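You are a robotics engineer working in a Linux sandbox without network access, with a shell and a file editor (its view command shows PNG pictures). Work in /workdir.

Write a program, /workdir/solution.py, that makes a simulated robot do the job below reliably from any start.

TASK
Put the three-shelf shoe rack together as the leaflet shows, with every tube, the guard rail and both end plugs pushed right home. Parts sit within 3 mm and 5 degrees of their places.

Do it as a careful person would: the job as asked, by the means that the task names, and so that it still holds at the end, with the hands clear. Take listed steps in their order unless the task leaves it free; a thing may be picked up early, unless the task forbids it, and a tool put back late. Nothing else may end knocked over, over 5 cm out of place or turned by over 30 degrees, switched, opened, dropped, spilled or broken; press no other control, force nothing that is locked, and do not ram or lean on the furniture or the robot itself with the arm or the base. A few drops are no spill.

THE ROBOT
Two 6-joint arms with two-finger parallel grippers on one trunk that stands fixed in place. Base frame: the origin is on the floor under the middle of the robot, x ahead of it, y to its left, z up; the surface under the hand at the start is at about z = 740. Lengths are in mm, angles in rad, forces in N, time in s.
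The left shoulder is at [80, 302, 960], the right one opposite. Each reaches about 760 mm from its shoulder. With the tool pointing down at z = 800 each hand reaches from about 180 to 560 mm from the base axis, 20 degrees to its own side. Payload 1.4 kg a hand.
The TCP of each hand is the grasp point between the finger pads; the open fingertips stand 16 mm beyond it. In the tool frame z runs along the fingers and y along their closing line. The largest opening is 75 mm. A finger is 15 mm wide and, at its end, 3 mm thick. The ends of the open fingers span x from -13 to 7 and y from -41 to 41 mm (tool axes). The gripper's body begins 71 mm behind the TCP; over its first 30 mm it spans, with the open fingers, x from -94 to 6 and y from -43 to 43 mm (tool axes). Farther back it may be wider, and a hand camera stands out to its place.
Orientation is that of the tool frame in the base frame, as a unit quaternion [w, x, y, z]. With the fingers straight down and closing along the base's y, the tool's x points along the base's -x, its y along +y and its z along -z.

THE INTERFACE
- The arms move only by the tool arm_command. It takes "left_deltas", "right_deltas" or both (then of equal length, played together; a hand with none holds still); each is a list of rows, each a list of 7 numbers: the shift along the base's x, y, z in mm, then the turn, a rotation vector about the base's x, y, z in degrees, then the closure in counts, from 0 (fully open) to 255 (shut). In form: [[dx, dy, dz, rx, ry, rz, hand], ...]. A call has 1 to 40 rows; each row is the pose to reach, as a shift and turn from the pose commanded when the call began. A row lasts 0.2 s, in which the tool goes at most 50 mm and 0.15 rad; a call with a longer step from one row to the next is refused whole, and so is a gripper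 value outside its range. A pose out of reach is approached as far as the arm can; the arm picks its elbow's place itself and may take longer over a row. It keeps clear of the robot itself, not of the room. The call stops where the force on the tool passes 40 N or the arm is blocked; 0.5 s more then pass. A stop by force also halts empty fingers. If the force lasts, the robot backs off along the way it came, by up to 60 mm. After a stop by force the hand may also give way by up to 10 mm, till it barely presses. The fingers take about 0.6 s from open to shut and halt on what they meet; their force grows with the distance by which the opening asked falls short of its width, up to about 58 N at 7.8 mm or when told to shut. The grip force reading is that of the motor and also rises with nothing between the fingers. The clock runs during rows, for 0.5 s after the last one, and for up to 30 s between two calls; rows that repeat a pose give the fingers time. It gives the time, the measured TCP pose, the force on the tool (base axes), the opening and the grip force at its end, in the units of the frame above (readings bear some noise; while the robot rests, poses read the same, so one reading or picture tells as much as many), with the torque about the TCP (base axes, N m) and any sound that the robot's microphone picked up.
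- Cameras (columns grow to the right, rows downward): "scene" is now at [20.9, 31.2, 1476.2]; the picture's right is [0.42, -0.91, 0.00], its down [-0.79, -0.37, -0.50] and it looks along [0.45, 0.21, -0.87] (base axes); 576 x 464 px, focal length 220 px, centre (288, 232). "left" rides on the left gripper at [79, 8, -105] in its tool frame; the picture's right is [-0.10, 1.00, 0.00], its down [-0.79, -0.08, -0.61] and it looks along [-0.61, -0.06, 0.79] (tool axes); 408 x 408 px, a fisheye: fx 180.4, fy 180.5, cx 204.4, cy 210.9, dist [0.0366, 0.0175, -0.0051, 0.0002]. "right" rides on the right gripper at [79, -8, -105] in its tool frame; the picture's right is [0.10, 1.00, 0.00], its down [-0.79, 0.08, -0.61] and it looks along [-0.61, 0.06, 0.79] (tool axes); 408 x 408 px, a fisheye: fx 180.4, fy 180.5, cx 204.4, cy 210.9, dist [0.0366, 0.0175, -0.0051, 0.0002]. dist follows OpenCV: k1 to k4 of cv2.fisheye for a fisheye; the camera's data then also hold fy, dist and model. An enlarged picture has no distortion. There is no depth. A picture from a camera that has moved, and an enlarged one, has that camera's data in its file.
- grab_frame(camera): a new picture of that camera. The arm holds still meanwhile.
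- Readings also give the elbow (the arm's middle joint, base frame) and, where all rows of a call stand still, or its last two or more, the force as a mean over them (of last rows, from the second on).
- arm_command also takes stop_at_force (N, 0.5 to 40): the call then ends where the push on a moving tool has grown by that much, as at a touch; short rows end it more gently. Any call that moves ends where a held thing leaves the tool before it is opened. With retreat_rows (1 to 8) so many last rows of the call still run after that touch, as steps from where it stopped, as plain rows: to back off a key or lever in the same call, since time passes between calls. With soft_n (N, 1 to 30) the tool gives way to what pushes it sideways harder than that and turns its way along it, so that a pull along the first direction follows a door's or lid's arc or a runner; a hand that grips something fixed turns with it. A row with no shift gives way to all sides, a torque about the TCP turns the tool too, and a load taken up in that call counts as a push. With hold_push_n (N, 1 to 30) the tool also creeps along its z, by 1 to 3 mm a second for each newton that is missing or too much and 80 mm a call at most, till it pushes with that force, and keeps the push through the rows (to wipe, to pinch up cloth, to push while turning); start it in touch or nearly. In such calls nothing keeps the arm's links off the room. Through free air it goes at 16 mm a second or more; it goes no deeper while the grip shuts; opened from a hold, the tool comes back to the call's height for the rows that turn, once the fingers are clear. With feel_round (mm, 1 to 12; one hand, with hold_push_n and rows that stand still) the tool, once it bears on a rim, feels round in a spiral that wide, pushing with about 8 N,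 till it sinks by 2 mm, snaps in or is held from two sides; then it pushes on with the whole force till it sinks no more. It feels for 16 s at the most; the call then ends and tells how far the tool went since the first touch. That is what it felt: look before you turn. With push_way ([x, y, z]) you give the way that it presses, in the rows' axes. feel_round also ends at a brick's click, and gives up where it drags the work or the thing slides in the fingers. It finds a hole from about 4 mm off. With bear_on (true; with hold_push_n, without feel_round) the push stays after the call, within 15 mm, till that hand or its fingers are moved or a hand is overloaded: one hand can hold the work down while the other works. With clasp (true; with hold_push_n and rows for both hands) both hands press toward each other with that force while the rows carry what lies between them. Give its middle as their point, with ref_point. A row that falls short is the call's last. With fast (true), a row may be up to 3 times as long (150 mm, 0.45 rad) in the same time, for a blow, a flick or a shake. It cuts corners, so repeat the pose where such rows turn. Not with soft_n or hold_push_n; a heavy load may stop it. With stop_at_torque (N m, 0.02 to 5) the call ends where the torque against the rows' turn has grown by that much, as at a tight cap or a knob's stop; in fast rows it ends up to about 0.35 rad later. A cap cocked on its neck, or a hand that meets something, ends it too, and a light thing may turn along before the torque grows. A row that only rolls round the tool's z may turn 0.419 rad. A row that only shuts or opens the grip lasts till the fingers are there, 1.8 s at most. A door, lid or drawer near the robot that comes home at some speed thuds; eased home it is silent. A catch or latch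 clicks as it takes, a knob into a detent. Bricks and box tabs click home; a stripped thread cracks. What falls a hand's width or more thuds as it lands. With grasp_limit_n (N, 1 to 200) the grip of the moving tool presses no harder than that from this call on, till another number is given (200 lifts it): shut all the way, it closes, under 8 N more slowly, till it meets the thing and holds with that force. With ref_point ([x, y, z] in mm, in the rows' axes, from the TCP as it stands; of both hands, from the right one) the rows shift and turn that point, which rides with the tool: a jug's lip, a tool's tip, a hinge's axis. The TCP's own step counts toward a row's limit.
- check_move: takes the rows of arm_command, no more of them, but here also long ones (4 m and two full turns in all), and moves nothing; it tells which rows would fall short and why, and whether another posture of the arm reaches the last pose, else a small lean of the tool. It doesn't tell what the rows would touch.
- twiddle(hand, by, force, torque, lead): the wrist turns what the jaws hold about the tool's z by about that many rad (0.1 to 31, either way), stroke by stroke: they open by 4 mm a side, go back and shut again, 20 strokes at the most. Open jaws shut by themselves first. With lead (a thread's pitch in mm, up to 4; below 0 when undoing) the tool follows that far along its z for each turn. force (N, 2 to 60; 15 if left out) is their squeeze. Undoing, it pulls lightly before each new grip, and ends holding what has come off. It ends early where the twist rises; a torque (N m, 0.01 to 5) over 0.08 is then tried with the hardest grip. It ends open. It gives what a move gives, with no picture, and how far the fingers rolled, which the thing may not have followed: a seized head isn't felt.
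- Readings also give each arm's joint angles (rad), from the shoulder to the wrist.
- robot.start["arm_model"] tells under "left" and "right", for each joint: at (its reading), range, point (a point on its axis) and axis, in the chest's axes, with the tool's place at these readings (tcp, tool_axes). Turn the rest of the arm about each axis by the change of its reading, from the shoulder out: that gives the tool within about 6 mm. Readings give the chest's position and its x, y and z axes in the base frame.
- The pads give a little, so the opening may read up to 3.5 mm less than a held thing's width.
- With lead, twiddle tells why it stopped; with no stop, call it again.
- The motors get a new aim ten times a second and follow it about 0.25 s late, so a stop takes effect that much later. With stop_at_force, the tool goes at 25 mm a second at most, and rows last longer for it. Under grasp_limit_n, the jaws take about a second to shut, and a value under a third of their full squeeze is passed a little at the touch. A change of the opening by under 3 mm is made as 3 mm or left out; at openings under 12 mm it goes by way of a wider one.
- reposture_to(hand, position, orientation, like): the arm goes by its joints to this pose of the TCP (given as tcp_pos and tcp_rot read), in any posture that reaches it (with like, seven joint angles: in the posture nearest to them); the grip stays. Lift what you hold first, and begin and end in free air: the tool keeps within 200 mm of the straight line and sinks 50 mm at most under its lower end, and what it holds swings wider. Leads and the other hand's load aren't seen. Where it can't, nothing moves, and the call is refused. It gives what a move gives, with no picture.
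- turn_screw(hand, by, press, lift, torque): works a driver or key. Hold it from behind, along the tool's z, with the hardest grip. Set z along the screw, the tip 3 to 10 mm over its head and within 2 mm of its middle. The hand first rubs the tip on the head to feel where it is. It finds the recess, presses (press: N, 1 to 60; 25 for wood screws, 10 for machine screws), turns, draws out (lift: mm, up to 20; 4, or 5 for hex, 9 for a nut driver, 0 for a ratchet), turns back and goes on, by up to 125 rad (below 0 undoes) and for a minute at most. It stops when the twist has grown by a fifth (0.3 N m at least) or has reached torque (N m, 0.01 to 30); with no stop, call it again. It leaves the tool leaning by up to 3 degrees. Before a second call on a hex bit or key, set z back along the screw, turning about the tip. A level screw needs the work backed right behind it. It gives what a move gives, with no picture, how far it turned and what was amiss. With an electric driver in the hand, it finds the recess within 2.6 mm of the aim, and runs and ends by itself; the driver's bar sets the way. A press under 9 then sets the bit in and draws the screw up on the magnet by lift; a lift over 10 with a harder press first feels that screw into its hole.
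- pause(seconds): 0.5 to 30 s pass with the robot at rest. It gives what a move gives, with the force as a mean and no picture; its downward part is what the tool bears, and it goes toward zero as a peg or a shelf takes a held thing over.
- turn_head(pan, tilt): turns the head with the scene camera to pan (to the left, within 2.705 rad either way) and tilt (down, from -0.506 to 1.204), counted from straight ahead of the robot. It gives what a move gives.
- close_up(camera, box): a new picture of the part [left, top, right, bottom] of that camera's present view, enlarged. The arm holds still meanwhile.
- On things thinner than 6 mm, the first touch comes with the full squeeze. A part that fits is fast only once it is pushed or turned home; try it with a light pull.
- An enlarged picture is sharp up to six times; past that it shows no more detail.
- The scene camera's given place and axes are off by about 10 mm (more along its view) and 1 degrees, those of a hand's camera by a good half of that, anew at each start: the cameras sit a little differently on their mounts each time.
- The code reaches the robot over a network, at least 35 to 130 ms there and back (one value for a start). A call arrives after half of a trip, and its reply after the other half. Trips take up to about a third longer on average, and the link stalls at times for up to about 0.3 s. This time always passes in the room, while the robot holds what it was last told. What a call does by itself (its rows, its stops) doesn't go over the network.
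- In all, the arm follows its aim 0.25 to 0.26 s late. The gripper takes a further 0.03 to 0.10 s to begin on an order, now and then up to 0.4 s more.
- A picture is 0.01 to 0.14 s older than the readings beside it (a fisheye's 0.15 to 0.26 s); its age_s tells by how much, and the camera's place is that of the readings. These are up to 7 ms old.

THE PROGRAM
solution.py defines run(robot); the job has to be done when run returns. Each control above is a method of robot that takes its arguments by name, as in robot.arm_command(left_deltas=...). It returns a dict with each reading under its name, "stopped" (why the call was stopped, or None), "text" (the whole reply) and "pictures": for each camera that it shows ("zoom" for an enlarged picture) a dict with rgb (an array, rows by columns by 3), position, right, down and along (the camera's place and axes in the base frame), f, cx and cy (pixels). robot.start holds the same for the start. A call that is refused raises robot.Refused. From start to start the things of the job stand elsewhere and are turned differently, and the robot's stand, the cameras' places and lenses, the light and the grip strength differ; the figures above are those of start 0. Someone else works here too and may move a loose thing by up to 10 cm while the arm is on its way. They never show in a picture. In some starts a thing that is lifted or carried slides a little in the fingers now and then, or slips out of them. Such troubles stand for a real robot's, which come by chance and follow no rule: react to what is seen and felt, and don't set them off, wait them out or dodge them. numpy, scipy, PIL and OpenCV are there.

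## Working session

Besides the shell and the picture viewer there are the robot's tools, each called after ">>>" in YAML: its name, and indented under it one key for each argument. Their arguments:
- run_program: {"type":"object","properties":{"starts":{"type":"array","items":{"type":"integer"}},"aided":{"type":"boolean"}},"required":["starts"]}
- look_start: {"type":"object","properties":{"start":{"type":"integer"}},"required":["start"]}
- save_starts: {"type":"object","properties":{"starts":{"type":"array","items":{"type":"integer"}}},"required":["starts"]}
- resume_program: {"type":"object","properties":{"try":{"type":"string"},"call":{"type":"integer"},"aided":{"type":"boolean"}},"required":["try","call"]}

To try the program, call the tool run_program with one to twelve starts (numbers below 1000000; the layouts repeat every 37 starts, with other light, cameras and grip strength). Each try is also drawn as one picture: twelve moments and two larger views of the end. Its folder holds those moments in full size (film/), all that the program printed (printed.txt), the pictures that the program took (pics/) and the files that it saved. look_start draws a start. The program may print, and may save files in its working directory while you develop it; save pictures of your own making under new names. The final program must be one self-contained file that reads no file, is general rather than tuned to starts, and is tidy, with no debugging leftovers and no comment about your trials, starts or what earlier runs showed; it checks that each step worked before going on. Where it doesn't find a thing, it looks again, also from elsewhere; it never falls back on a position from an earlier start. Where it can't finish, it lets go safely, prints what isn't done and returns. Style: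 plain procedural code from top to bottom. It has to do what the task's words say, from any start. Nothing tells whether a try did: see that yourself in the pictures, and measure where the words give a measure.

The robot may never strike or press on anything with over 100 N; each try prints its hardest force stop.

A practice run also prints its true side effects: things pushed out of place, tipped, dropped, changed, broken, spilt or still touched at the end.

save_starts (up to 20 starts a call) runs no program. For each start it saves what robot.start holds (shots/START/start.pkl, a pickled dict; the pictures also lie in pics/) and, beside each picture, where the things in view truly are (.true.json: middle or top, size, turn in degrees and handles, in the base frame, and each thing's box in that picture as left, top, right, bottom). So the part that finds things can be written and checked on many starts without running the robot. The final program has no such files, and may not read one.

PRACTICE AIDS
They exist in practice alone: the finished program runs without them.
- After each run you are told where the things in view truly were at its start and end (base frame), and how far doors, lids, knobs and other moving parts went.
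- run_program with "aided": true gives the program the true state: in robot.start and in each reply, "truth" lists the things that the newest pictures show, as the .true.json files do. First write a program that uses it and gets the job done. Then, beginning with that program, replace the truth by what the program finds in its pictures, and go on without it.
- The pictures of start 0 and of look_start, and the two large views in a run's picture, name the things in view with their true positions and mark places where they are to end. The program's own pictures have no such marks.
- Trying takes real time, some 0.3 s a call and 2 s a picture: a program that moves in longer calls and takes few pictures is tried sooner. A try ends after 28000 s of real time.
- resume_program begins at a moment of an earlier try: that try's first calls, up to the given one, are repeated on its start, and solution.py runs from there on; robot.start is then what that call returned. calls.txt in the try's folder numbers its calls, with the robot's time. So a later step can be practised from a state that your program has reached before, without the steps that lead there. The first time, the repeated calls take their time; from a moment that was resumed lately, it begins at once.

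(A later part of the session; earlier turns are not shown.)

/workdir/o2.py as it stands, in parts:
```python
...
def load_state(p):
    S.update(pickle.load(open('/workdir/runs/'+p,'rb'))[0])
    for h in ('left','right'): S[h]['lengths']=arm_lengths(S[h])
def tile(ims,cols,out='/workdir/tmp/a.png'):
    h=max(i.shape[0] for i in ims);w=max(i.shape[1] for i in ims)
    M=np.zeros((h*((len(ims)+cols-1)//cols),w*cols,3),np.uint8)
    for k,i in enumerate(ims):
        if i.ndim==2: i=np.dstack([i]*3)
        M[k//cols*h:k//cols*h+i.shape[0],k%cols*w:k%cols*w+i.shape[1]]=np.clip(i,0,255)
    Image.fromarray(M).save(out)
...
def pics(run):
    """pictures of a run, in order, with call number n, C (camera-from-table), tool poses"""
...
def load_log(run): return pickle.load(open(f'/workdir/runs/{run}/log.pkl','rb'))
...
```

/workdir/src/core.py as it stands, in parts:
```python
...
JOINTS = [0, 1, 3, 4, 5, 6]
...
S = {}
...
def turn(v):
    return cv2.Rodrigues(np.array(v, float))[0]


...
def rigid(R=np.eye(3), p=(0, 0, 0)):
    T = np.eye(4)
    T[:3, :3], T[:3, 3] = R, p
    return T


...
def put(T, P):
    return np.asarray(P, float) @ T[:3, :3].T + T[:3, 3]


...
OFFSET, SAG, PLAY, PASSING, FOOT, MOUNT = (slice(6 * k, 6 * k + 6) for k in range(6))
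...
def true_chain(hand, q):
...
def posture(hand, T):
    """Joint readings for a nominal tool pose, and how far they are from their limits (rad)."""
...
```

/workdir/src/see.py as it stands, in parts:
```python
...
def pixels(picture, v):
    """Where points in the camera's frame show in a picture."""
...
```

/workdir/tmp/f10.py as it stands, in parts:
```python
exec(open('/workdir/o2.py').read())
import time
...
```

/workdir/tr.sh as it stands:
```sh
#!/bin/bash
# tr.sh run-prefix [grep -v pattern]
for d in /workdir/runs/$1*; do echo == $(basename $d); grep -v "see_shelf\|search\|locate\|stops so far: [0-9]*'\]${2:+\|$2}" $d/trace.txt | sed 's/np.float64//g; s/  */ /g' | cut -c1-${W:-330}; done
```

View /workdir/tmp/a.png

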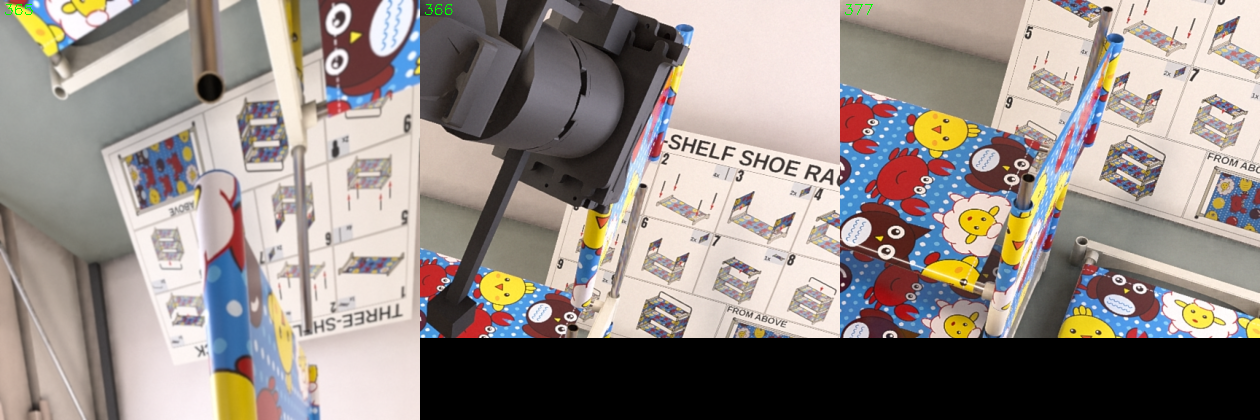

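```bash
cd /workdir; python3 - <<'E'
exec(open('/workdir/o2.py').read())
load_state('041_start49/upper_panels.pkl')
P=pics('041_start49')
print([(p['n'],p['eye']) for p in P if p['n']<40])
T=S['loose'][0]
ims=[]
for p in P:
    if p['n'] in (406,) or (p['eye']=='right' and p['n']<32 and 'zoom' in p['file']):
        u=pixels(p,put(p['C'],put(T,[-211,78,-7])))
        print(p['n'],u,p['rgb'].shape)
        if (u>0).all() and (u<p['rgb'].shape[1::-1]).all():
            x,y=u.astype(int); im=cv2.copyMakeBorder(p['rgb'],100,100,100,100,0)[y:y+200,x:x+200]
            ims.append(cv2.resize(im,None,fx=2,fy=2,interpolation=cv2.INTER_CUBIC))
tile(ims,4)
for h in ('left','right'):
    x=S[h]['x']; sd=np.sqrt(np.diag(S[h]['cov']))
    print(h,'mount',x[MOUNT][:3],sd[MOUNT][:3],'foot',x[FOOT][:3],sd[FOOT][:3],np.degrees(x[OFFSET]),np.degrees(sd[OFFSET]))
E
grep -h "TRUE held panel" -B1 runs/041_*/trace.txt | sed 's/  */ /g; s/panel sight[^|]*|//' | cut -c1-300
```

```text
[(4, 'scene'), (5, 'scene'), (6, 'scene'), (7, 'scene'), (8, 'scene'), (9, 'scene'), (10, 'scene'), (11, 'scene'), (12, 'scene'), (13, 'scene'), (14, 'scene'), (15, 'scene'), (16, 'scene'), (17, 'scene'), (19, 'right'), (20, 'right'), (21, 'right'), (23, 'right'), (24, 'right'), (26, 'right'), (27, 'right'), (28, 'right'), (30, 'right'), (31, 'right'), (32, 'right'), (34, 'right'), (35, 'right'), (38, 'left'), (39, 'left')]
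20 [381.44 164.06] (408, 408, 3)
21 [ 349.86 -378.46] (408, 408, 3)
24 [1701.38 -435.91] (408, 408, 3)
27 [279.93 -24.95] (408, 408, 3)
28 [-233.09  -75.65] (408, 408, 3)
31 [ 604.32 -140.18] (408, 408, 3)
406 [121.52 394.53] (464, 576, 3)
left mount [ 3.19 -2.2  -0.4 ] [1.11 0.71 0.5 ] foot [ 7.67  2.43 -2.77] [0.41 0.42 1.04] [-0.13  0.72  0.25  2.33 -1.56 -1.76] [0.69 0.14 0.14 0.14 0.1  0.48]
right mount [-3.88 -2.36 -4.94] [1.28 1.21 1.22] foot [-1.23 -5.8   0.41] [1.42 1.59 2.87] [-0.02  0.45 -0.46  0.08 -2.01  1.51] [0.71 0.35 0.52 0.49 0.21 0.5 ]
[182 268s] left sides 2.0 s0|left end 3.2 s0|scene sides 1.8 s9|scene end 3.7 s33 NO turn [-0.28 -0.87 0. ] moved [ 3.14 0.09 -1.57] sd [1.1 0.2 1.7] moved [3.09 0.11 1.89] sd [1.1 4.1 2.9]
[182 268s] TRUE held panel [-0.03 0.87 1.96] tilt 1 believed 1.33
--
[208 310s] left sides 1.7 s5|left end 3.4 s0|scene mouth 0.50 s1|scene sides 2.0 s3|scene sides 1.3 s30 NO|scene end 4.1 s0 turn [ 0.46 -0.06 0.27] moved [2.43 1.97 0.58] sd [0.5 0.4 0.6] moved [2.45 3.06 0.82] sd [0.5 0.7 0.5]
[208 310s] TRUE held panel [ 0.1 -0.62 -0.09] tilt 1 believed 0.73
--
[366 570s] left sides 1.3 s25 NO|left end 3.0 s0|scene mouth 0.68 s14|scene sides 2.1 s8|scene end 3.3 s5 turn [-0.64 2.12 2.92] moved [0.77 0.05 2.17] sd [2.3 0.4 1.7] moved [ 0.64 11.57 -6.43] sd [2.3 0.8 0.9]
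[366 570s] TRUE held panel [-2.45 -4.82 5.56] tilt 1 believed 2.18
--
[411 630s] left sides 1.7 s19|left end 3.7 s5|scene mouth 0.47 s- NO|scene sides 2.1 s3|scene sides 1.5 s155 NO|scene end 3.6 s3 turn [ 0.08 -1.47 0.04] moved [ 4.93 -0.12 7.36] sd [0.5 0.5 0.5] moved [ 4.87 -0.05 13.21] sd [0.5 4.1 1.9]
[411 630s] TRUE held panel [-0.55 -1.18 -0.61] tilt 2 believed 1.61
--
[188 273s] left sides 2.3 s1|left end 3.9 s0|scene sides 1.7 s10|scene end 3.8 s0 turn [-0.16 -0.42 -0.01] moved [ 3.02 -0.96 -0.2 ] sd [1.3 0.3 1.6] moved [ 3.01 -1.01 1.47] sd [1.3 4.1 3.2]
[188 273s] TRUE held panel [-1.11 0.6 1.6 ] tilt 0 believed 0.26
--
[217 320s] left sides 2.0 s2|left end 3.9 s0|scene mouth 0.46 s- NO|scene sides 2.1 s7|scene sides 1.5 s6|scene end 3.7 s2 turn [0.24 0.27 0.31] moved [1.08 0.5 2.18] sd [0.5 0.4 0.7] moved [1.11 1.75 1.1 ] sd [0.5 0.5 1.7]
[217 320s] TRUE held panel [-0.29 -0.24 -1.4 ] tilt 1 believed 0.36
--
[354 548s] left sides 1.7 s3|left end 4.0 s0|scene sides 2.4 s4|scene end 4.1 s1 turn [ 0.41 -0.51 -0.01] moved [1.96 0.68 1.06] sd [1.2 0.2 1. ] moved [1.93 0.69 3.07] sd [1.2 4.1 3.3]
[354 548s] TRUE held panel [-1.38 1.16 -0.05] tilt 1 believed 1.06
--
[379 591s] left sides 2.2 s2|left end 4.1 s0|scene mouth 0.50 s- NO|scene sides 2.4 s2|scene sides 1.5 s5|scene end 3.8 s1 turn [ 0.39 -0.36 0.52] moved [0.61 2.02 2.38] sd [0.5 0.5 0.5] moved [0.62 4.08 3.79] sd [0.5 0.4 2. ]
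[379 591s] TRUE held panel [ 0.46 -0.38 -1.55] tilt 1 believed 0.77
--
[190 288s] left sides 1.8 s1|left end 3.6 s0|scene sides 1.6 s4|scene end 3.9 s0 turn [-0.12 -0.4 0. ] moved [ 1.66 -0.59 0.63] sd [1.1 0.2 1.2] moved [ 1.64 -0.56 2.22] sd [1.1 4.1 3. ]
[190 288s] TRUE held panel [-1.31 0.5 -0.17] tilt 1 believed 0.89
--
[215 331s] left sides 1.8 s0|left end 3.6 s0|scene mouth 0.39 s- NO|scene sides 2.0 s17|scene sides 1.5 s5|scene end 4.1 s0 turn [ 0.03 -0.01 0.45] moved [ 2.06 -0.15 0.19] sd [0.5 0.4 0.6] moved [2.06 1.66 0.22] sd [0.5 0.4 1.6]
[215 331s] TRUE held panel [-1.12 -0.52 0.07] tilt 0 believed 0.35
--
[368 584s] left sides 1.7 s37 NO|left end 3.2 s0|scene mouth 0.69 s8|scene sides 2.0 s25 NO|scene end 3.3 s1 turn [-0.8 -3.17 1.69] moved [2.59 0.48 0.94] sd [2.2 2.3 1.7] moved [ 2.22 7.43 13.41] sd [2.2 2.1 0.6]
[368 584s] TRUE held panel [-0.02 -1.5 -5.74] tilt 1 believed 3.71
--
[390 624s] left sides 1.7 s2|left end 3.8 s0|scene mouth 0.43 s- NO|scene sides 2.2 s8|scene sides 1.6 s2|scene end 3.5 s1 turn [ 0.23 -0.6 0.66] moved [-0.86 1.89 2.43] sd [0.5 0.4 0.4] moved [-0.9 4.49 4.86] sd [0.5 0.4 1.9]
[390 624s] TRUE held panel [-0.27 0.24 -2.39] tilt 1 believed 1.00
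--
[185 273s] left sides 2.1 s1|left end 3.6 s0|scene sides 1.8 s4|scene end 3.7 s0 turn [ 0.21 0.09 -0.05] moved [ 0.81 -0.49 2.26] sd [1.1 0.2 1.6] moved [ 0.81 -0.68 1.92] sd [1.1 4.1 3.2]
[185 273s] TRUE held panel [ 0.75 2.33 -1.39] tilt 0 believed 0.27
```

View /workdir/tmp/a.png

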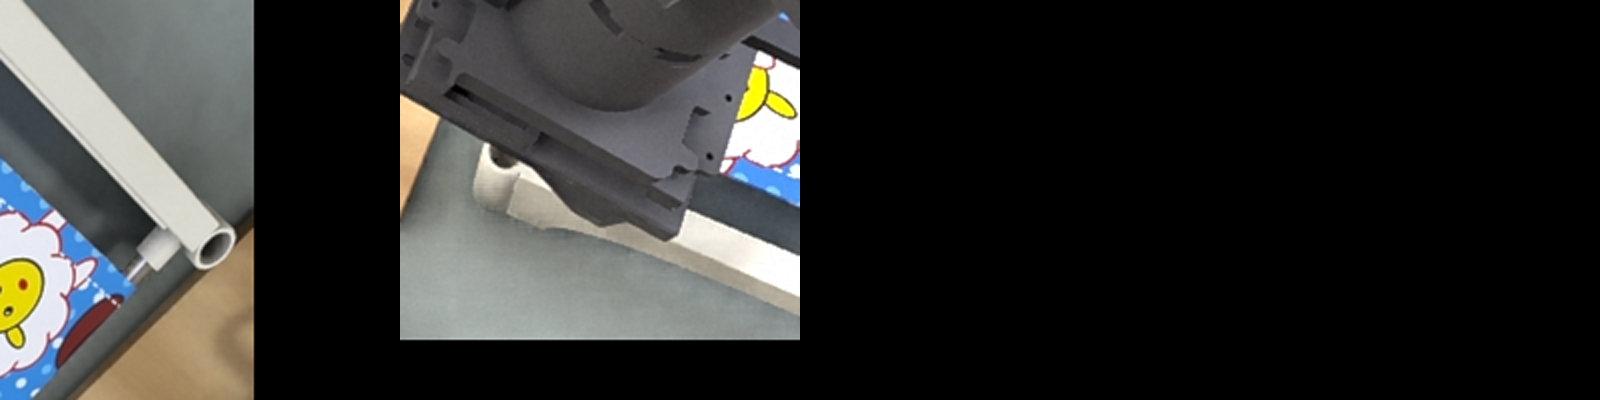

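```bash
cd /workdir; cat >> o2.py <<'E'
def show(run,a,b,h='left'):
    load_state(run+'/end.pkl')
    for e in load_log(run):
        if a<=e['n']<=b and 'r' in e and h+'_deltas' in e['rows']:
            c=e['cmd0'][h]; s=np.array(e['rows'][h+'_deltas']); C=rigid(turn(np.radians(s[3:6]))@c[:3,:3], c[:3,3]+s[:3])
            q=np.array(e['r'][h+'_joint angles'])[JOINTS]
            print(e['n'],true_chain(h,q)[0][:3,3].round(1),'lag',(e['r'][h+'_tcp_pos']-C[:3,3]).round(1),'F',e['r'][h+'_contact_force'],'dq',((posture(h,C)[0]-q)*1000).round(),'miss',e.get('miss',np.zeros(3))[:3].round(1),'gap',e['r'][h+'_finger_gap'],'q',q)
E
python3 - <<'E'
exec(open('/workdir/o2.py').read())
show('041_start49',65,70);print()
show('041_start49',232,240);print()
show('041_start42',233,238);print()
show('041_start49',409,411,'right');print()
show('038_start1',380,400,'right');print()
E
```

```text
66 [668.2 156.8 811.1] lag [ 0.   1.5 -3.9] F [2.5, -1.3, -0.3] dq [ 3. -4. -5.  5.  2.  7.] miss [0.4 0.7 1.7] gap 27.6 q [0.28 1.1  0.91 0.41 1.8  0.28]
67 [667.4 154.5 767.4] lag [1.9 0.  3.7] F [-0.3, 0.5, 0.8] dq [ 4.  3.  6. -3.  8.  1.] miss [-0.3 -1.1 -2.2] gap 27.6 q [0.28 1.17 0.95 0.3  1.78 0.27]
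68 [667.8 154.6 769.8] lag [-0.5 -1.1 -3.5] F [1.2, -0.1, 0.0] dq [ -2. -11.   8.  -5.  -0.   2.] miss [ 0.7 -0.5  1.4] gap 27.6 q [0.28 1.17 0.95 0.31 1.78 0.26]
69 [667.8 155.8 768.5] lag [-1.2  0.3 -6.1] F [2.2, -1.0, -1.0] dq [ 2. -9. -3.  5.  4.  4.] miss [-0.2 -0.4 -1.2] gap 27.6 q [0.28 1.16 0.96 0.29 1.79 0.27]
70 [668.1 155.6 767.9] lag [-0.8  0.6 -5.4] F [4.1, -1.3, 0.8] dq [ 2. -8. -1.  4.  3. -1.] miss [0. 0. 0.] gap 12.0 q [0.28 1.16 0.97 0.29 1.79 0.28]

233 [340.4 757.3 809.8] lag [-0.4  1.2  2.1] F [1.8, 0.9, -0.2] dq [ 2.  2.  5. -3. -2.  1.] miss [-0.3  0.6 -0.8] gap 26.1 q [-0.92  0.76  1.59  0.09  2.07  0.55]
234 [342.2 756.4 809.7] lag [-0.9  0.4 -4.2] F [1.4, 1.8, -0.5] dq [  2. -10.   7.  -5.   1.  -3.] miss [ 0.8 -0.1 -1.1] gap 26.1 q [-0.92  0.75  1.6   0.07  2.06  0.54]
235 [341.4 757.  772.1] lag [1.3 2.  5.5] F [1.0, 1.8, -0.4] dq [-1.  9.  3. -1. -1. -1.] miss [-0.5  0.8  1.6] gap 26.1 q [-0.92  0.83  1.64 -0.04  2.07  0.54]
236 [341.2 755.9 770. ] lag [0.6 1.5 4.3] F [-0.3, 0.7, 0.1] dq [ 1.  7. -1.  1.  4.  5.] miss [ 0.3 -0.3 -0. ] gap 26.1 q [-0.92  0.84  1.64 -0.05  2.07  0.54]
237 [340.8 756.1 770.2] lag [0.3 1.8 4.4] F [-0.5, 0.3, 0.0] dq [ 2.  6.  2. -3. -1. -2.] miss [0. 0. 0.] gap 12.0 q [-0.92  0.84  1.64 -0.05  2.08  0.55]
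238 [342.2 757.8 775.2] lag [-10.9  -9.5 -18. ] F [-3.8, -4.7, -1.1] dq [  1. -20. -13. -29. -14.  18.] miss [1.  1.3 1.4] gap 12.0 q [-0.91  0.83  1.64 -0.06  2.08  0.55]
239 [342.  756.8 831.6] lag [-11.   -9.7 -19.4] F [-0.1, 0.3, -1.9] dq [  0. -16. -22. -24. -14.  20.] miss [0.7 0.3 0.6] gap 12.0 q [-0.91  0.7   1.6   0.11  2.08  0.55]

234 [273.2 726.5 808.3] lag [-0.8  0.   0.8] F [-0.7, -1.5, 0.6] dq [ 2.  2.  1. -4. -1.  1.] miss [-1.1 -0.5 -1.8] gap 26.1 q [-1.02  0.64  1.78  0.13  1.97  0.45]
235 [272.8 726.4 809.1] lag [ 0.3 -1.5 -2. ] F [-0.8, -0.5, -0.2] dq [-4. -2. -4. -0. -7. -6.] miss [ 0.  -0.9 -0.4] gap 26.1 q [-1.02  0.64  1.78  0.14  1.98  0.45]
236 [272.7 728.3 770.7] lag [0.8 1.9 4.7] F [0.2, 0.1, 0.6] dq [ 1.  9.  3. -4.  2.  5.] miss [-0.2  0.7  1. ] gap 26.1 q [-1.03  0.73  1.81  0.    1.97  0.45]
237 [272.5 728.6 770.3] lag [0.9 2.  4.2] F [0.8, 0.1, 1.9] dq [ 1.  9. -2.  6. -0.  5.] miss [0. 0. 0.] gap 12.1 q [-1.03  0.73  1.81 -0.01  1.97  0.45]
238 [274.1 729.7 772.9] lag [ -9.4 -10.2 -15.7] F [0.7, 0.5, -3.2] dq [  1. -21. -12. -21. -10.  19.] miss [ 1.4  1.1 -0.6] gap 12.1 q [-1.02  0.73  1.81 -0.01  1.97  0.45]

409 [323.7  18.7 811.7] lag [0.9 1.5 2.7] F [-0.3, -0.8, -1.0] dq [-0.  7. -1.  1.  1. -3.] miss [0.5 0.7 1. ] gap 28.5 q [ 0.89  0.64  1.65  0.65  1.44 -0.68]
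410 [325.5  19.1 778.9] lag [ 2.5  1.8 10.8] F [-1.5, -1.4, 3.5] dq [ -1.  20.  15. -25.  -8.  -5.] miss [1.8 0.5 7.8] gap 28.2 q [ 0.88  0.7   1.68  0.55  1.44 -0.69]
411 [325.4  19.1 778.9] lag [ 2.2  1.9 10.9] F [0.1, -1.2, 3.0] dq [ -1.  20.  15. -25.  -8.  -7.] miss [0. 0. 0.] gap 28.5 q [ 0.88  0.7   1.68  0.55  1.44 -0.68]

395 [ 304.8 -412.7 1061.7] lag [-0.5 -0.1  1. ] F [0.9, -0.2, -0.1] dq [ 0.  3.  3. -3. -2.  2.] miss [0. 0. 0.] gap 28.6 q [-0.47 -0.38  1.88  1.    1.56  0.02]
396 [283.   16.2 812. ] lag [ 0.1 -1.1  2.8] F [0.1, -0.1, 0.6] dq [ -1.  15. -13.   8.  -6.  -8.] miss [-0.6  0.4  1.3] gap 28.6 q [ 0.95  0.5   1.87  0.52  1.41 -0.56]
398 [282.5  14.9 775.6] lag [ 0.4 -0.6  7.2] F [-1.5, -2.5, 3.5] dq [  1.  19.   3. -19.  -4.  -1.] miss [-1.  -1.2  4.5] gap 28.6 q [ 0.95  0.59  1.9   0.41  1.41 -0.56]
399 [283.3  15.4 775.2] lag [ 0.6 -1.4  5.3] F [-2.1, -1.6, 1.0] dq [  1.  12.   4. -20.  -4.  -3.] miss [ 0.4 -0.5  3.6] gap 28.6 q [ 0.95  0.59  1.89  0.42  1.41 -0.56]
400 [283.4  15.5 774.5] lag [1.3 1.3 5.7] F [-0.5, -0.3, 4.2] dq [  0.  14.   2. -10.  -2.  -3.] miss [-0.1  0.2  3.1] gap 28.6 q [ 0.95  0.59  1.89  0.41  1.41 -0.56]
```

```bash
cd /workdir; W=200 ./tr.sh 041_start42 | sed -n '/CHECK guard_rail/,$p'; python3 - <<'E'
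exec(open('/workdir/o2.py').read())
print([(p['n'],p['eye']) for p in pics('040_start1') if p['n']>480])
ims=[]
def add(run,ns):
    for p in pics(run):
        if p['n'] in ns:
            s=300/max(p['rgb'].shape[:2]); im=cv2.resize(p['rgb'],None,fx=s,fy=s,interpolation=cv2.INTER_AREA)
            cv2.putText(im,str(p['n']),(3,14),0,0.5,(0,255,0),1); ims.append(im)
P=[p for p in pics('040_start1') if p['n']>485 and p['eye']=='scene' and 'zoom' in p['file']]
add('041_start39',[383,403,538,566,598])
add('040_start1',[p['n'] for p in P])
tile(ims,5)
E
```

```text
[467 774s] CHECK guard_rail at call 467 real 957
[471 774s] plugs [309.37 252.76 1.9 306.97 172.76 1.9 272.49 528.82 0.94 415.99 332.02 0.89]
[472 774s] plug scene sides 1.7 s5|scene end 3.0 s0 turn [-0. -0. -0.] moved [0.44 0.35 0. ] sd [0.3 0.3 0. ]
[472 774s] plan plug 45 0.92
[475 782s] there left sides 2.3 s1|left end 3.3 s0 turn [-0. 0. 0.] moved [-0.33 -2.75 0.82] sd [1.3 1.2 1. ]
[484 798s] held plug sight 0.78 [-0.37 0.13 0. ]|left sides 2.6 s0|left end 2.8 s1 turn [-0.21 -0.35 0.01] moved [0.75 0.21 1.1 ] sd [1.4 1.3 0.5]
[484 798s] TRUE held plug [-1.95 0.92 -1.4 ] tilt 1 believed 0.31
[487 804s] insert [ 0.43 0.46 -1.1 ] [ 1.02 -1.89 -13.33]
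[498 824s] cap scene sides 2.3 s1|scene end 4.0 s0|scene end 0.7 s- NO turn [-0. -0. 0.] moved [ 0.08 -0.25 0.45] sd [0.7 0.2 0.7]
[499 824s] plug scene sides 1.7 s2|scene end 3.1 s1 turn [ 0. 0. -0.] moved [ 0.09 0.33 -0. ] sd [0.3 0.2 0. ]
[499 824s] plan plug 42 0.94
[502 832s] there left sides 2.5 s0|left end 3.4 s0 turn [-0. 0. 0.] moved [ 0.05 -1.66 1.03] sd [1.3 1.3 0.9]
[507 843s] held plug sight 0.65 [ 0.16 -0.93 0. ]|left sides 2.9 s0|left end 2.5 s0 turn [-0.13 -0.19 0.02] moved [0.16 0.52 0.27] sd [1.4 1.3 0.5]
[507 843s] TRUE held plug [ -13.87 -423.28 -29.72] tilt 0 believed 0.39
[512 850s] insert [ 0.76 -0. 0.35] [ 1.4 0.45 -12.09]
[523 870s] cap scene sides 2.3 s1|scene end 4.0 s0|scene end 1.3 s49 NO turn [0. 0. 0.] moved [ 0.14 -0.09 -0.09] sd [0.5 0.5 0.5]
[523 870s] CHECK end_plugs at call 523 real 1118
[(483, 'left'), (489, 'left'), (492, 'left'), (493, 'scene'), (496, 'left'), (500, 'left'), (505, 'left'), (509, 'left'), (513, 'left'), (515, 'scene'), (516, 'scene'), (519, 'left'), (522, 'left'), (525, 'left'), (526, 'scene'), (529, 'left'), (533, 'left'), (538, 'left'), (542, 'left'), (546, 'left'), (548, 'scene')]
```

View /workdir/tmp/a.png

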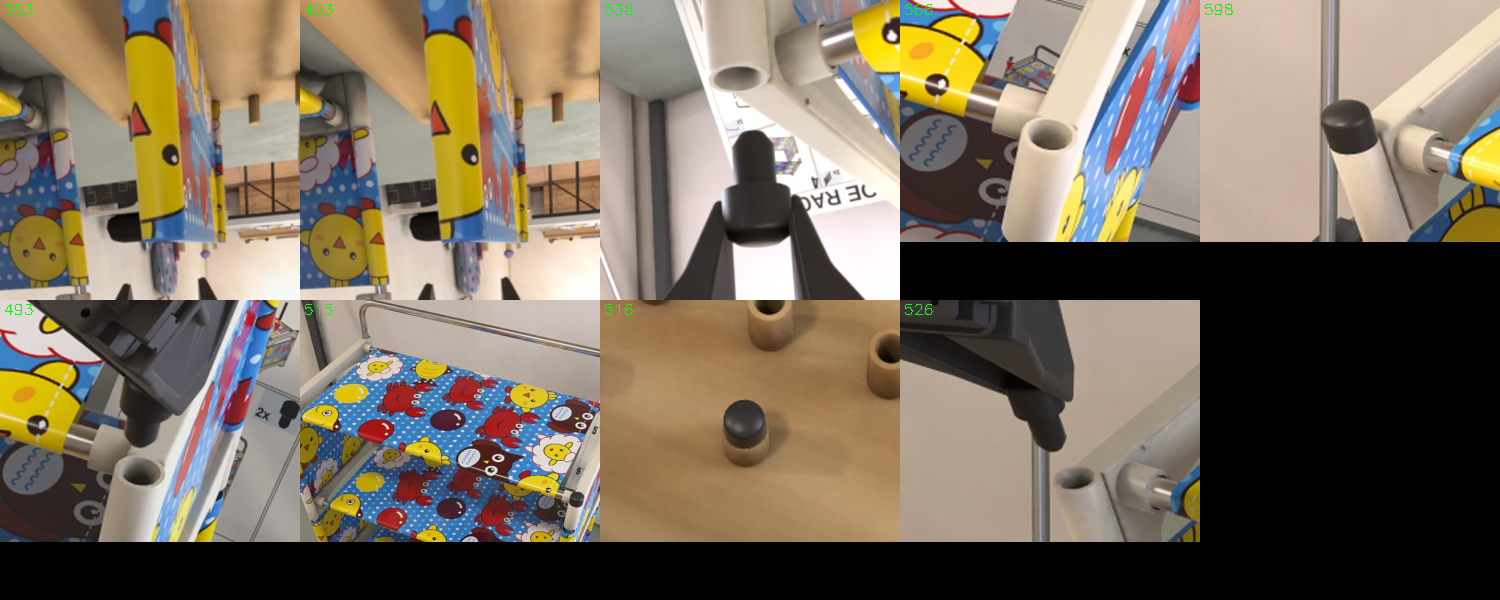

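```bash
cd /workdir && ls && wc -l src/*.py && cat build.py && cat tmp/ed.py
```

```text
build.py
cal1.py
cal2.py
cal3.py
cal4.py
cal5.py
cal6.py
e1.py
e10.py
e11.py
e12.py
e13.py
e14.py
e15.py
e16.py
e17.py
e18.py
e19.py
e2.py
e20.py
e21.py
e22.py
e23.py
e24.py
e3.py
e4.py
e5.py
e6.py
e7.py
e8.py
e9.py
kin.py
lib0.py
mont.py
o2.py
off.py
pics
runs
shots
solution.py
src
src_bak_040
start0
tmp
tr.sh
vis.py
   245 src/core.py
    85 src/dev.py
   331 src/move.py
   284 src/parts.py
   280 src/see.py
   120 src/shelves.py
  1113 src/steps.py
  2458 total
import sys,os
parts=['core','move','see','shelves','parts','steps']
txt=''.join(open(f'/workdir/src/{p}.py').read() for p in parts if os.path.exists(f'/workdir/src/{p}.py'))
txt=txt.replace('def run(robot)','def job(robot)')+open('/workdir/src/dev.py').read()
txt+=open(sys.argv[1]).read() if len(sys.argv)>1 else '\ndef main(robot): job(robot)\n'
open('/workdir/solution.py','w').write(txt)
compile(txt,'solution.py','exec')
import re
def sub(path, old, new, count=1):
    path='/workdir/src/'+path+'.py'
    s=open(path).read()
    assert s.count(old)>=1, (path, old[:60])
    assert count!=1 or s.count(old)==1, (path, 'many', old[:60])
    open(path,'w').write(s.replace(old,new))
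def swap(path, name, new):
    path='/workdir/src/'+path+'.py'
    L=open(path).read().split('\n')
    i=[k for k,l in enumerate(L) if l.startswith('def '+name+'(')]
    assert len(i)==1, name
    i=i[0]; j=i+1
    while j<len(L) and (not L[j] or L[j][0]==' '): j+=1
    tail=L[j:]
    body=new.strip('\n').split('\n')+(['',''] if tail else ['']) if new.strip() else []
    open(path,'w').write('\n'.join(L[:i]+body+tail))
```

```bash
cd /workdir && cat src/core.py
```

```text
import itertools

import cv2
import numpy as np
from scipy.sparse.csgraph import dijkstra
from scipy.spatial.distance import cdist
from scipy.spatial.transform import Rotation

# Lengths are in mm. Poses are 4x4 matrices in the table frame, which is the
# base frame as the scene camera sees it, levelled on the shelves.
JOINTS = [0, 1, 3, 4, 5, 6]
UP = np.array([0.0, 0.0, 1.0])
FULL_OPEN = 75.0
OTHER = dict(left='right', right='left')

S = {}


class Failed(Exception):
    """Something did not go as planned."""


# ---------------------------------------------------------------- geometry

def turn(v):
    return cv2.Rodrigues(np.array(v, float))[0]


def turn_vector(R):
    return Rotation.from_matrix(R).as_rotvec()


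def rigid(R=np.eye(3), p=(0, 0, 0)):
    T = np.eye(4)
    T[:3, :3], T[:3, 3] = R, p
    return T


def shift(x=0.0, y=0.0, z=0.0):
    return rigid(p=(x, y, z))


def flat(x, y, z, yaw):
    return rigid(turn([0, 0, yaw]), (x, y, z))


def inv(T):
    return rigid(T[:3, :3].T, -T[:3, :3].T @ T[:3, 3])


def put(T, P):
    return np.asarray(P, float) @ T[:3, :3].T + T[:3, 3]


def nudge(x):
    return rigid(turn(x[3:6]), x[:3])


def twist(T):
    return np.r_[T[:3, 3], turn_vector(T[:3, :3])]


def about(point, v):
    R = turn(v)
    return rigid(R, point - R @ point)


def unit(v):
    return np.asarray(v, float) / np.linalg.norm(v)


def yaw_of(T):
    return np.arctan2(T[1, 0], T[0, 0])


def tool(p, yaw, pitch, roll=0.0):
    """Tool pose with the fingers heading `yaw`, dipping by `pitch` (degrees)."""
    a, b = np.radians([yaw, pitch])
    z = np.array([np.cos(b) * np.cos(a), np.cos(b) * np.sin(a), -np.sin(b)])
    y = np.array([-np.sin(a), np.cos(a), 0.0])
    return rigid(np.c_[np.cross(y, z), y, z] @ turn([0, 0, np.radians(roll)]), p)


def blend(A, B, s):
    R = turn(s * turn_vector(B[:3, :3] @ A[:3, :3].T)) @ A[:3, :3]
    return rigid(R, A[:3, 3] + s * (B[:3, 3] - A[:3, 3]))


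def gap_between(A, B):
    return np.r_[B[:3, 3] - A[:3, 3], turn_vector(B[:3, :3] @ A[:3, :3].T)]


# ---------------------------------------------------------------- the arms
# Each arm carries an error model that is learned from its camera's pictures:
# joint offsets, sag, play, a passing joint error, its foot and its camera mount.

OFFSET, SAG, PLAY, PASSING, FOOT, MOUNT = (slice(6 * k, 6 * k + 6) for k in range(6))
STIFFNESS = np.array([80.0, 80.0, 80.0, 10.0, 10.0, 10.0])
PASSING_SIZE = np.radians([0.05, 0.06, 0.08, 0.12, 0.12, 0.12])


def start_arm(hand):
    model = S['robot'].start['arm_model'][hand]
    size = np.r_[np.radians([1, 1, 1.5, 2, 2, 2, 0, 0.04, 0.08, 0.4, 0.4, 0.4, 0.08, 0, 0, 0, 0.06, 0.03]),
                 PASSING_SIZE, 12, 12, 6, np.radians([0.5, 0.5, 1]), 6, 6, 6, np.radians([0.5, 0.5, 0.5])]
    arm = dict(axis=np.array([unit(model['axis'][k]) for k in JOINTS]),
               point=np.array(model['point'])[JOINTS] + S['robot'].start['chest position'],
               at=np.array(model['at'])[JOINTS], range=np.array(model['range'])[JOINTS],
               tcp=rigid(Rotation.from_matrix(np.array(model['tool_axes']).T).as_matrix(),
                         np.add(model['tcp'], S['robot'].start['chest position'])),
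               x=np.zeros(36), cov=np.diag(size ** 2), way=np.zeros(6), closure=0, q=None, held=None)
    arm['x'][PLAY] = np.radians([-0.07, 0, 0, 0, -0.05, -0.02])
    arm['lengths'] = arm_lengths(arm)
    S[hand] = arm
    read_arm(hand, S['robot'].start)
    arm['command'] = chain(hand, arm['q'])[0]
    arm['mount'] = inv(arm['command']) @ camera_pose(S['robot'].start['pictures'][hand])


def arm_lengths(arm):
    foot, shoulder, elbow, wrist, yaw_point, roll_point = arm['point']
    upper, fore = elbow - shoulder, wrist - elbow
    bend = arm['at'][2] - np.arccos(unit(upper) @ unit(fore))
    link = np.linalg.norm(np.cross(yaw_point - wrist, arm['axis'][4]))
    centre = put(inv(arm['tcp']), yaw_point + arm['axis'][4] * ((roll_point - yaw_point) @ arm['axis'][4]))
    sense = np.sign(arm['axis'][4] @ np.cross(arm['axis'][3], arm['tcp'][:3, 2]))
    return (np.linalg.norm(upper), np.linalg.norm(fore), link, -centre[2], -centre[0],
            np.linalg.norm((shoulder - foot)[:2]), bend, sense)


def chain(hand, q):
    """Nominal tool pose, and every joint's axis and a point on it."""
    arm, T, axes, points = S[hand], np.eye(4), [], []
    for axis, point, angle in zip(arm['axis'], arm['point'], q - arm['at']):
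        axes.append(T[:3, :3] @ axis)
        points.append(put(T, point))
        T = T @ about(point, axis * angle)
    return T @ arm['tcp'], np.array(axes), np.array(points)


def jacobian(T, axes, points):
    return np.c_[np.cross(axes, T[:3, 3] - points), axes].T


def own_weight(T, axes, points):
    """Rough torque of gravity on every joint (N m)."""
    centres = np.vstack([points[0], (points[1:4] + points[2:5]) / 2, points[5], put(T, [-40, 0, -90])])
    weights = 9.8e-3 * np.array([0, 1.4, 1.0, 0.45, 0.4, 0.6])
    return np.array([axes[j] @ np.cross(weights[j:] @ (centres[j:] - points[j]), -UP) for j in range(6)])


def true_chain(hand, q):
    arm = S[hand]
    x = arm['x']
    load = own_weight(*chain(hand, q)) - [0, 7, 5.5, 1, 0, 0]
    T, axes, points = chain(hand, q + x[OFFSET] + x[SAG] * load + x[PLAY] * arm['way'] + x[PASSING])
    foot = shift(*x[FOOT][:3]) @ about(arm['point'][0], x[FOOT][3:])
    return foot @ T, axes @ foot[:3, :3].T, put(foot, points), load


def read_arm(hand, reply):
    arm = S[hand]
    q = np.array(reply[hand + '_joint angles'])[JOINTS]
    T, axes, points = chain(hand, q)
    J = jacobian(T, axes, points)[:3]
    q = q + J.T @ np.linalg.solve(J @ J.T + 400 ** 2 * np.eye(3), reply[hand + '_tcp_pos'] - T[:3, 3])
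    if arm['q'] is not None:
        step = q - arm['q']
        step *= np.abs(step) > 0.0008
        arm['way'] = np.clip(arm['way'] + step / 0.0015, -1, 1)
        keep = np.ones(36)
        keep[PASSING] = np.exp(-np.abs(step).max() / 0.25)
        arm['x'] *= keep
        arm['cov'] *= np.outer(keep, keep)
        arm['cov'][PASSING, PASSING] += np.diag((1 - keep[PASSING] ** 2 + 0.01) * PASSING_SIZE ** 2)
    arm.update(q=q, gap=reply[hand + '_finger_gap'], force=np.array(reply[hand + '_contact_force']))


def where(hand):
    """Best guess of the tool's true pose."""
    return true_chain(hand, S[hand]['q'])[0]


def camera_of(hand):
    return where(hand) @ S[hand]['mount'] @ nudge(S[hand]['x'][MOUNT])


def camera_slopes(hand):
    """How the camera's pose, in its own axes, follows the arm's error model."""
    arm, C = S[hand], camera_of(hand)
    _, axes, points, load = true_chain(hand, arm['q'])
    own = np.kron(np.eye(2), C[:3, :3].T)
    J = own @ jacobian(C, axes, points)
    foot = own @ np.c_[np.eye(6)[:, :3], jacobian(C, np.eye(3), arm['point'][[0, 0, 0]])]
    return np.c_[J, J * load, J * arm['way'], J, foot, np.eye(6)]


def learn_arm(hand, seen, spread):
    """Kalman update of the error model from a camera pose that was measured."""
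    arm, H = S[hand], camera_slopes(hand)
    K = arm['cov'] @ H.T @ np.linalg.inv(H @ arm['cov'] @ H.T + spread)
    arm['x'] = arm['x'] + K @ twist(inv(camera_of(hand)) @ seen)
    arm['cov'] = arm['cov'] - K @ H @ arm['cov']
    arm['cov'] = (arm['cov'] + arm['cov'].T) / 2


def bearing(hand, p):
    """Direction of a point from the arm's foot (degrees)."""
    d = np.asarray(p)[:2] - S[hand]['point'][0][:2]
    return np.degrees(np.arctan2(d[1], d[0]))


def posture(hand, T):
    """Joint readings for a nominal tool pose, and how far they are from their limits (rad)."""
    arm = S[hand]
    upper, fore, link, hand_length, aside, shoulder_out, bend, sense = arm['lengths']
    wrist = put(T, [-aside, 0, -hand_length])
    heading = np.radians(bearing(hand, wrist))
    out, across = np.array([np.cos(heading), np.sin(heading), 0]), np.array([-np.sin(heading), np.cos(heading), 0])
    z = T[:3, 2]
    dip = np.arctan2(-z[2], z @ out) + np.pi / 2
    reach = np.array([np.linalg.norm((wrist - arm['point'][0])[:2]) - shoulder_out, wrist[2] - arm['point'][1][2]])
    reach -= link * np.array([np.sin(dip), np.cos(dip)])
    cosine = (reach @ reach - upper ** 2 - fore ** 2) / (2 * upper * fore)
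    elbow = np.arccos(np.clip(cosine, -1, 1))
    shoulder = np.arctan2(*reach) - np.arctan2(fore * np.sin(elbow), upper + fore * np.cos(elbow))
    q = np.array([heading * arm['axis'][0][2], shoulder, elbow + bend, dip - shoulder - elbow - bend,
                  np.arccos(sense * z @ across), np.arctan2(sense * across @ T[:3, 0], across @ T[:3, 1])])
    return q, min((q - arm['range'][:, 0]).min(), (arm['range'][:, 1] - q).min(), 1.3 * (0.97 - cosine))


def joints_for(hand, target, rounds=4):
    """Joint readings that bring the true tool to `target`, and their margin."""
    T = target
    for _ in range(rounds):
        q, margin = posture(hand, T)
        T = chain(hand, q)[0] @ inv(true_chain(hand, q)[0]) @ target
    return q, margin


def reach(hand, target):
    q, margin = joints_for(hand, target)
    if margin < -0.03:
        raise Failed(f'the {hand} hand cannot reach {np.round(target[:3, 3])}')
    return q
```

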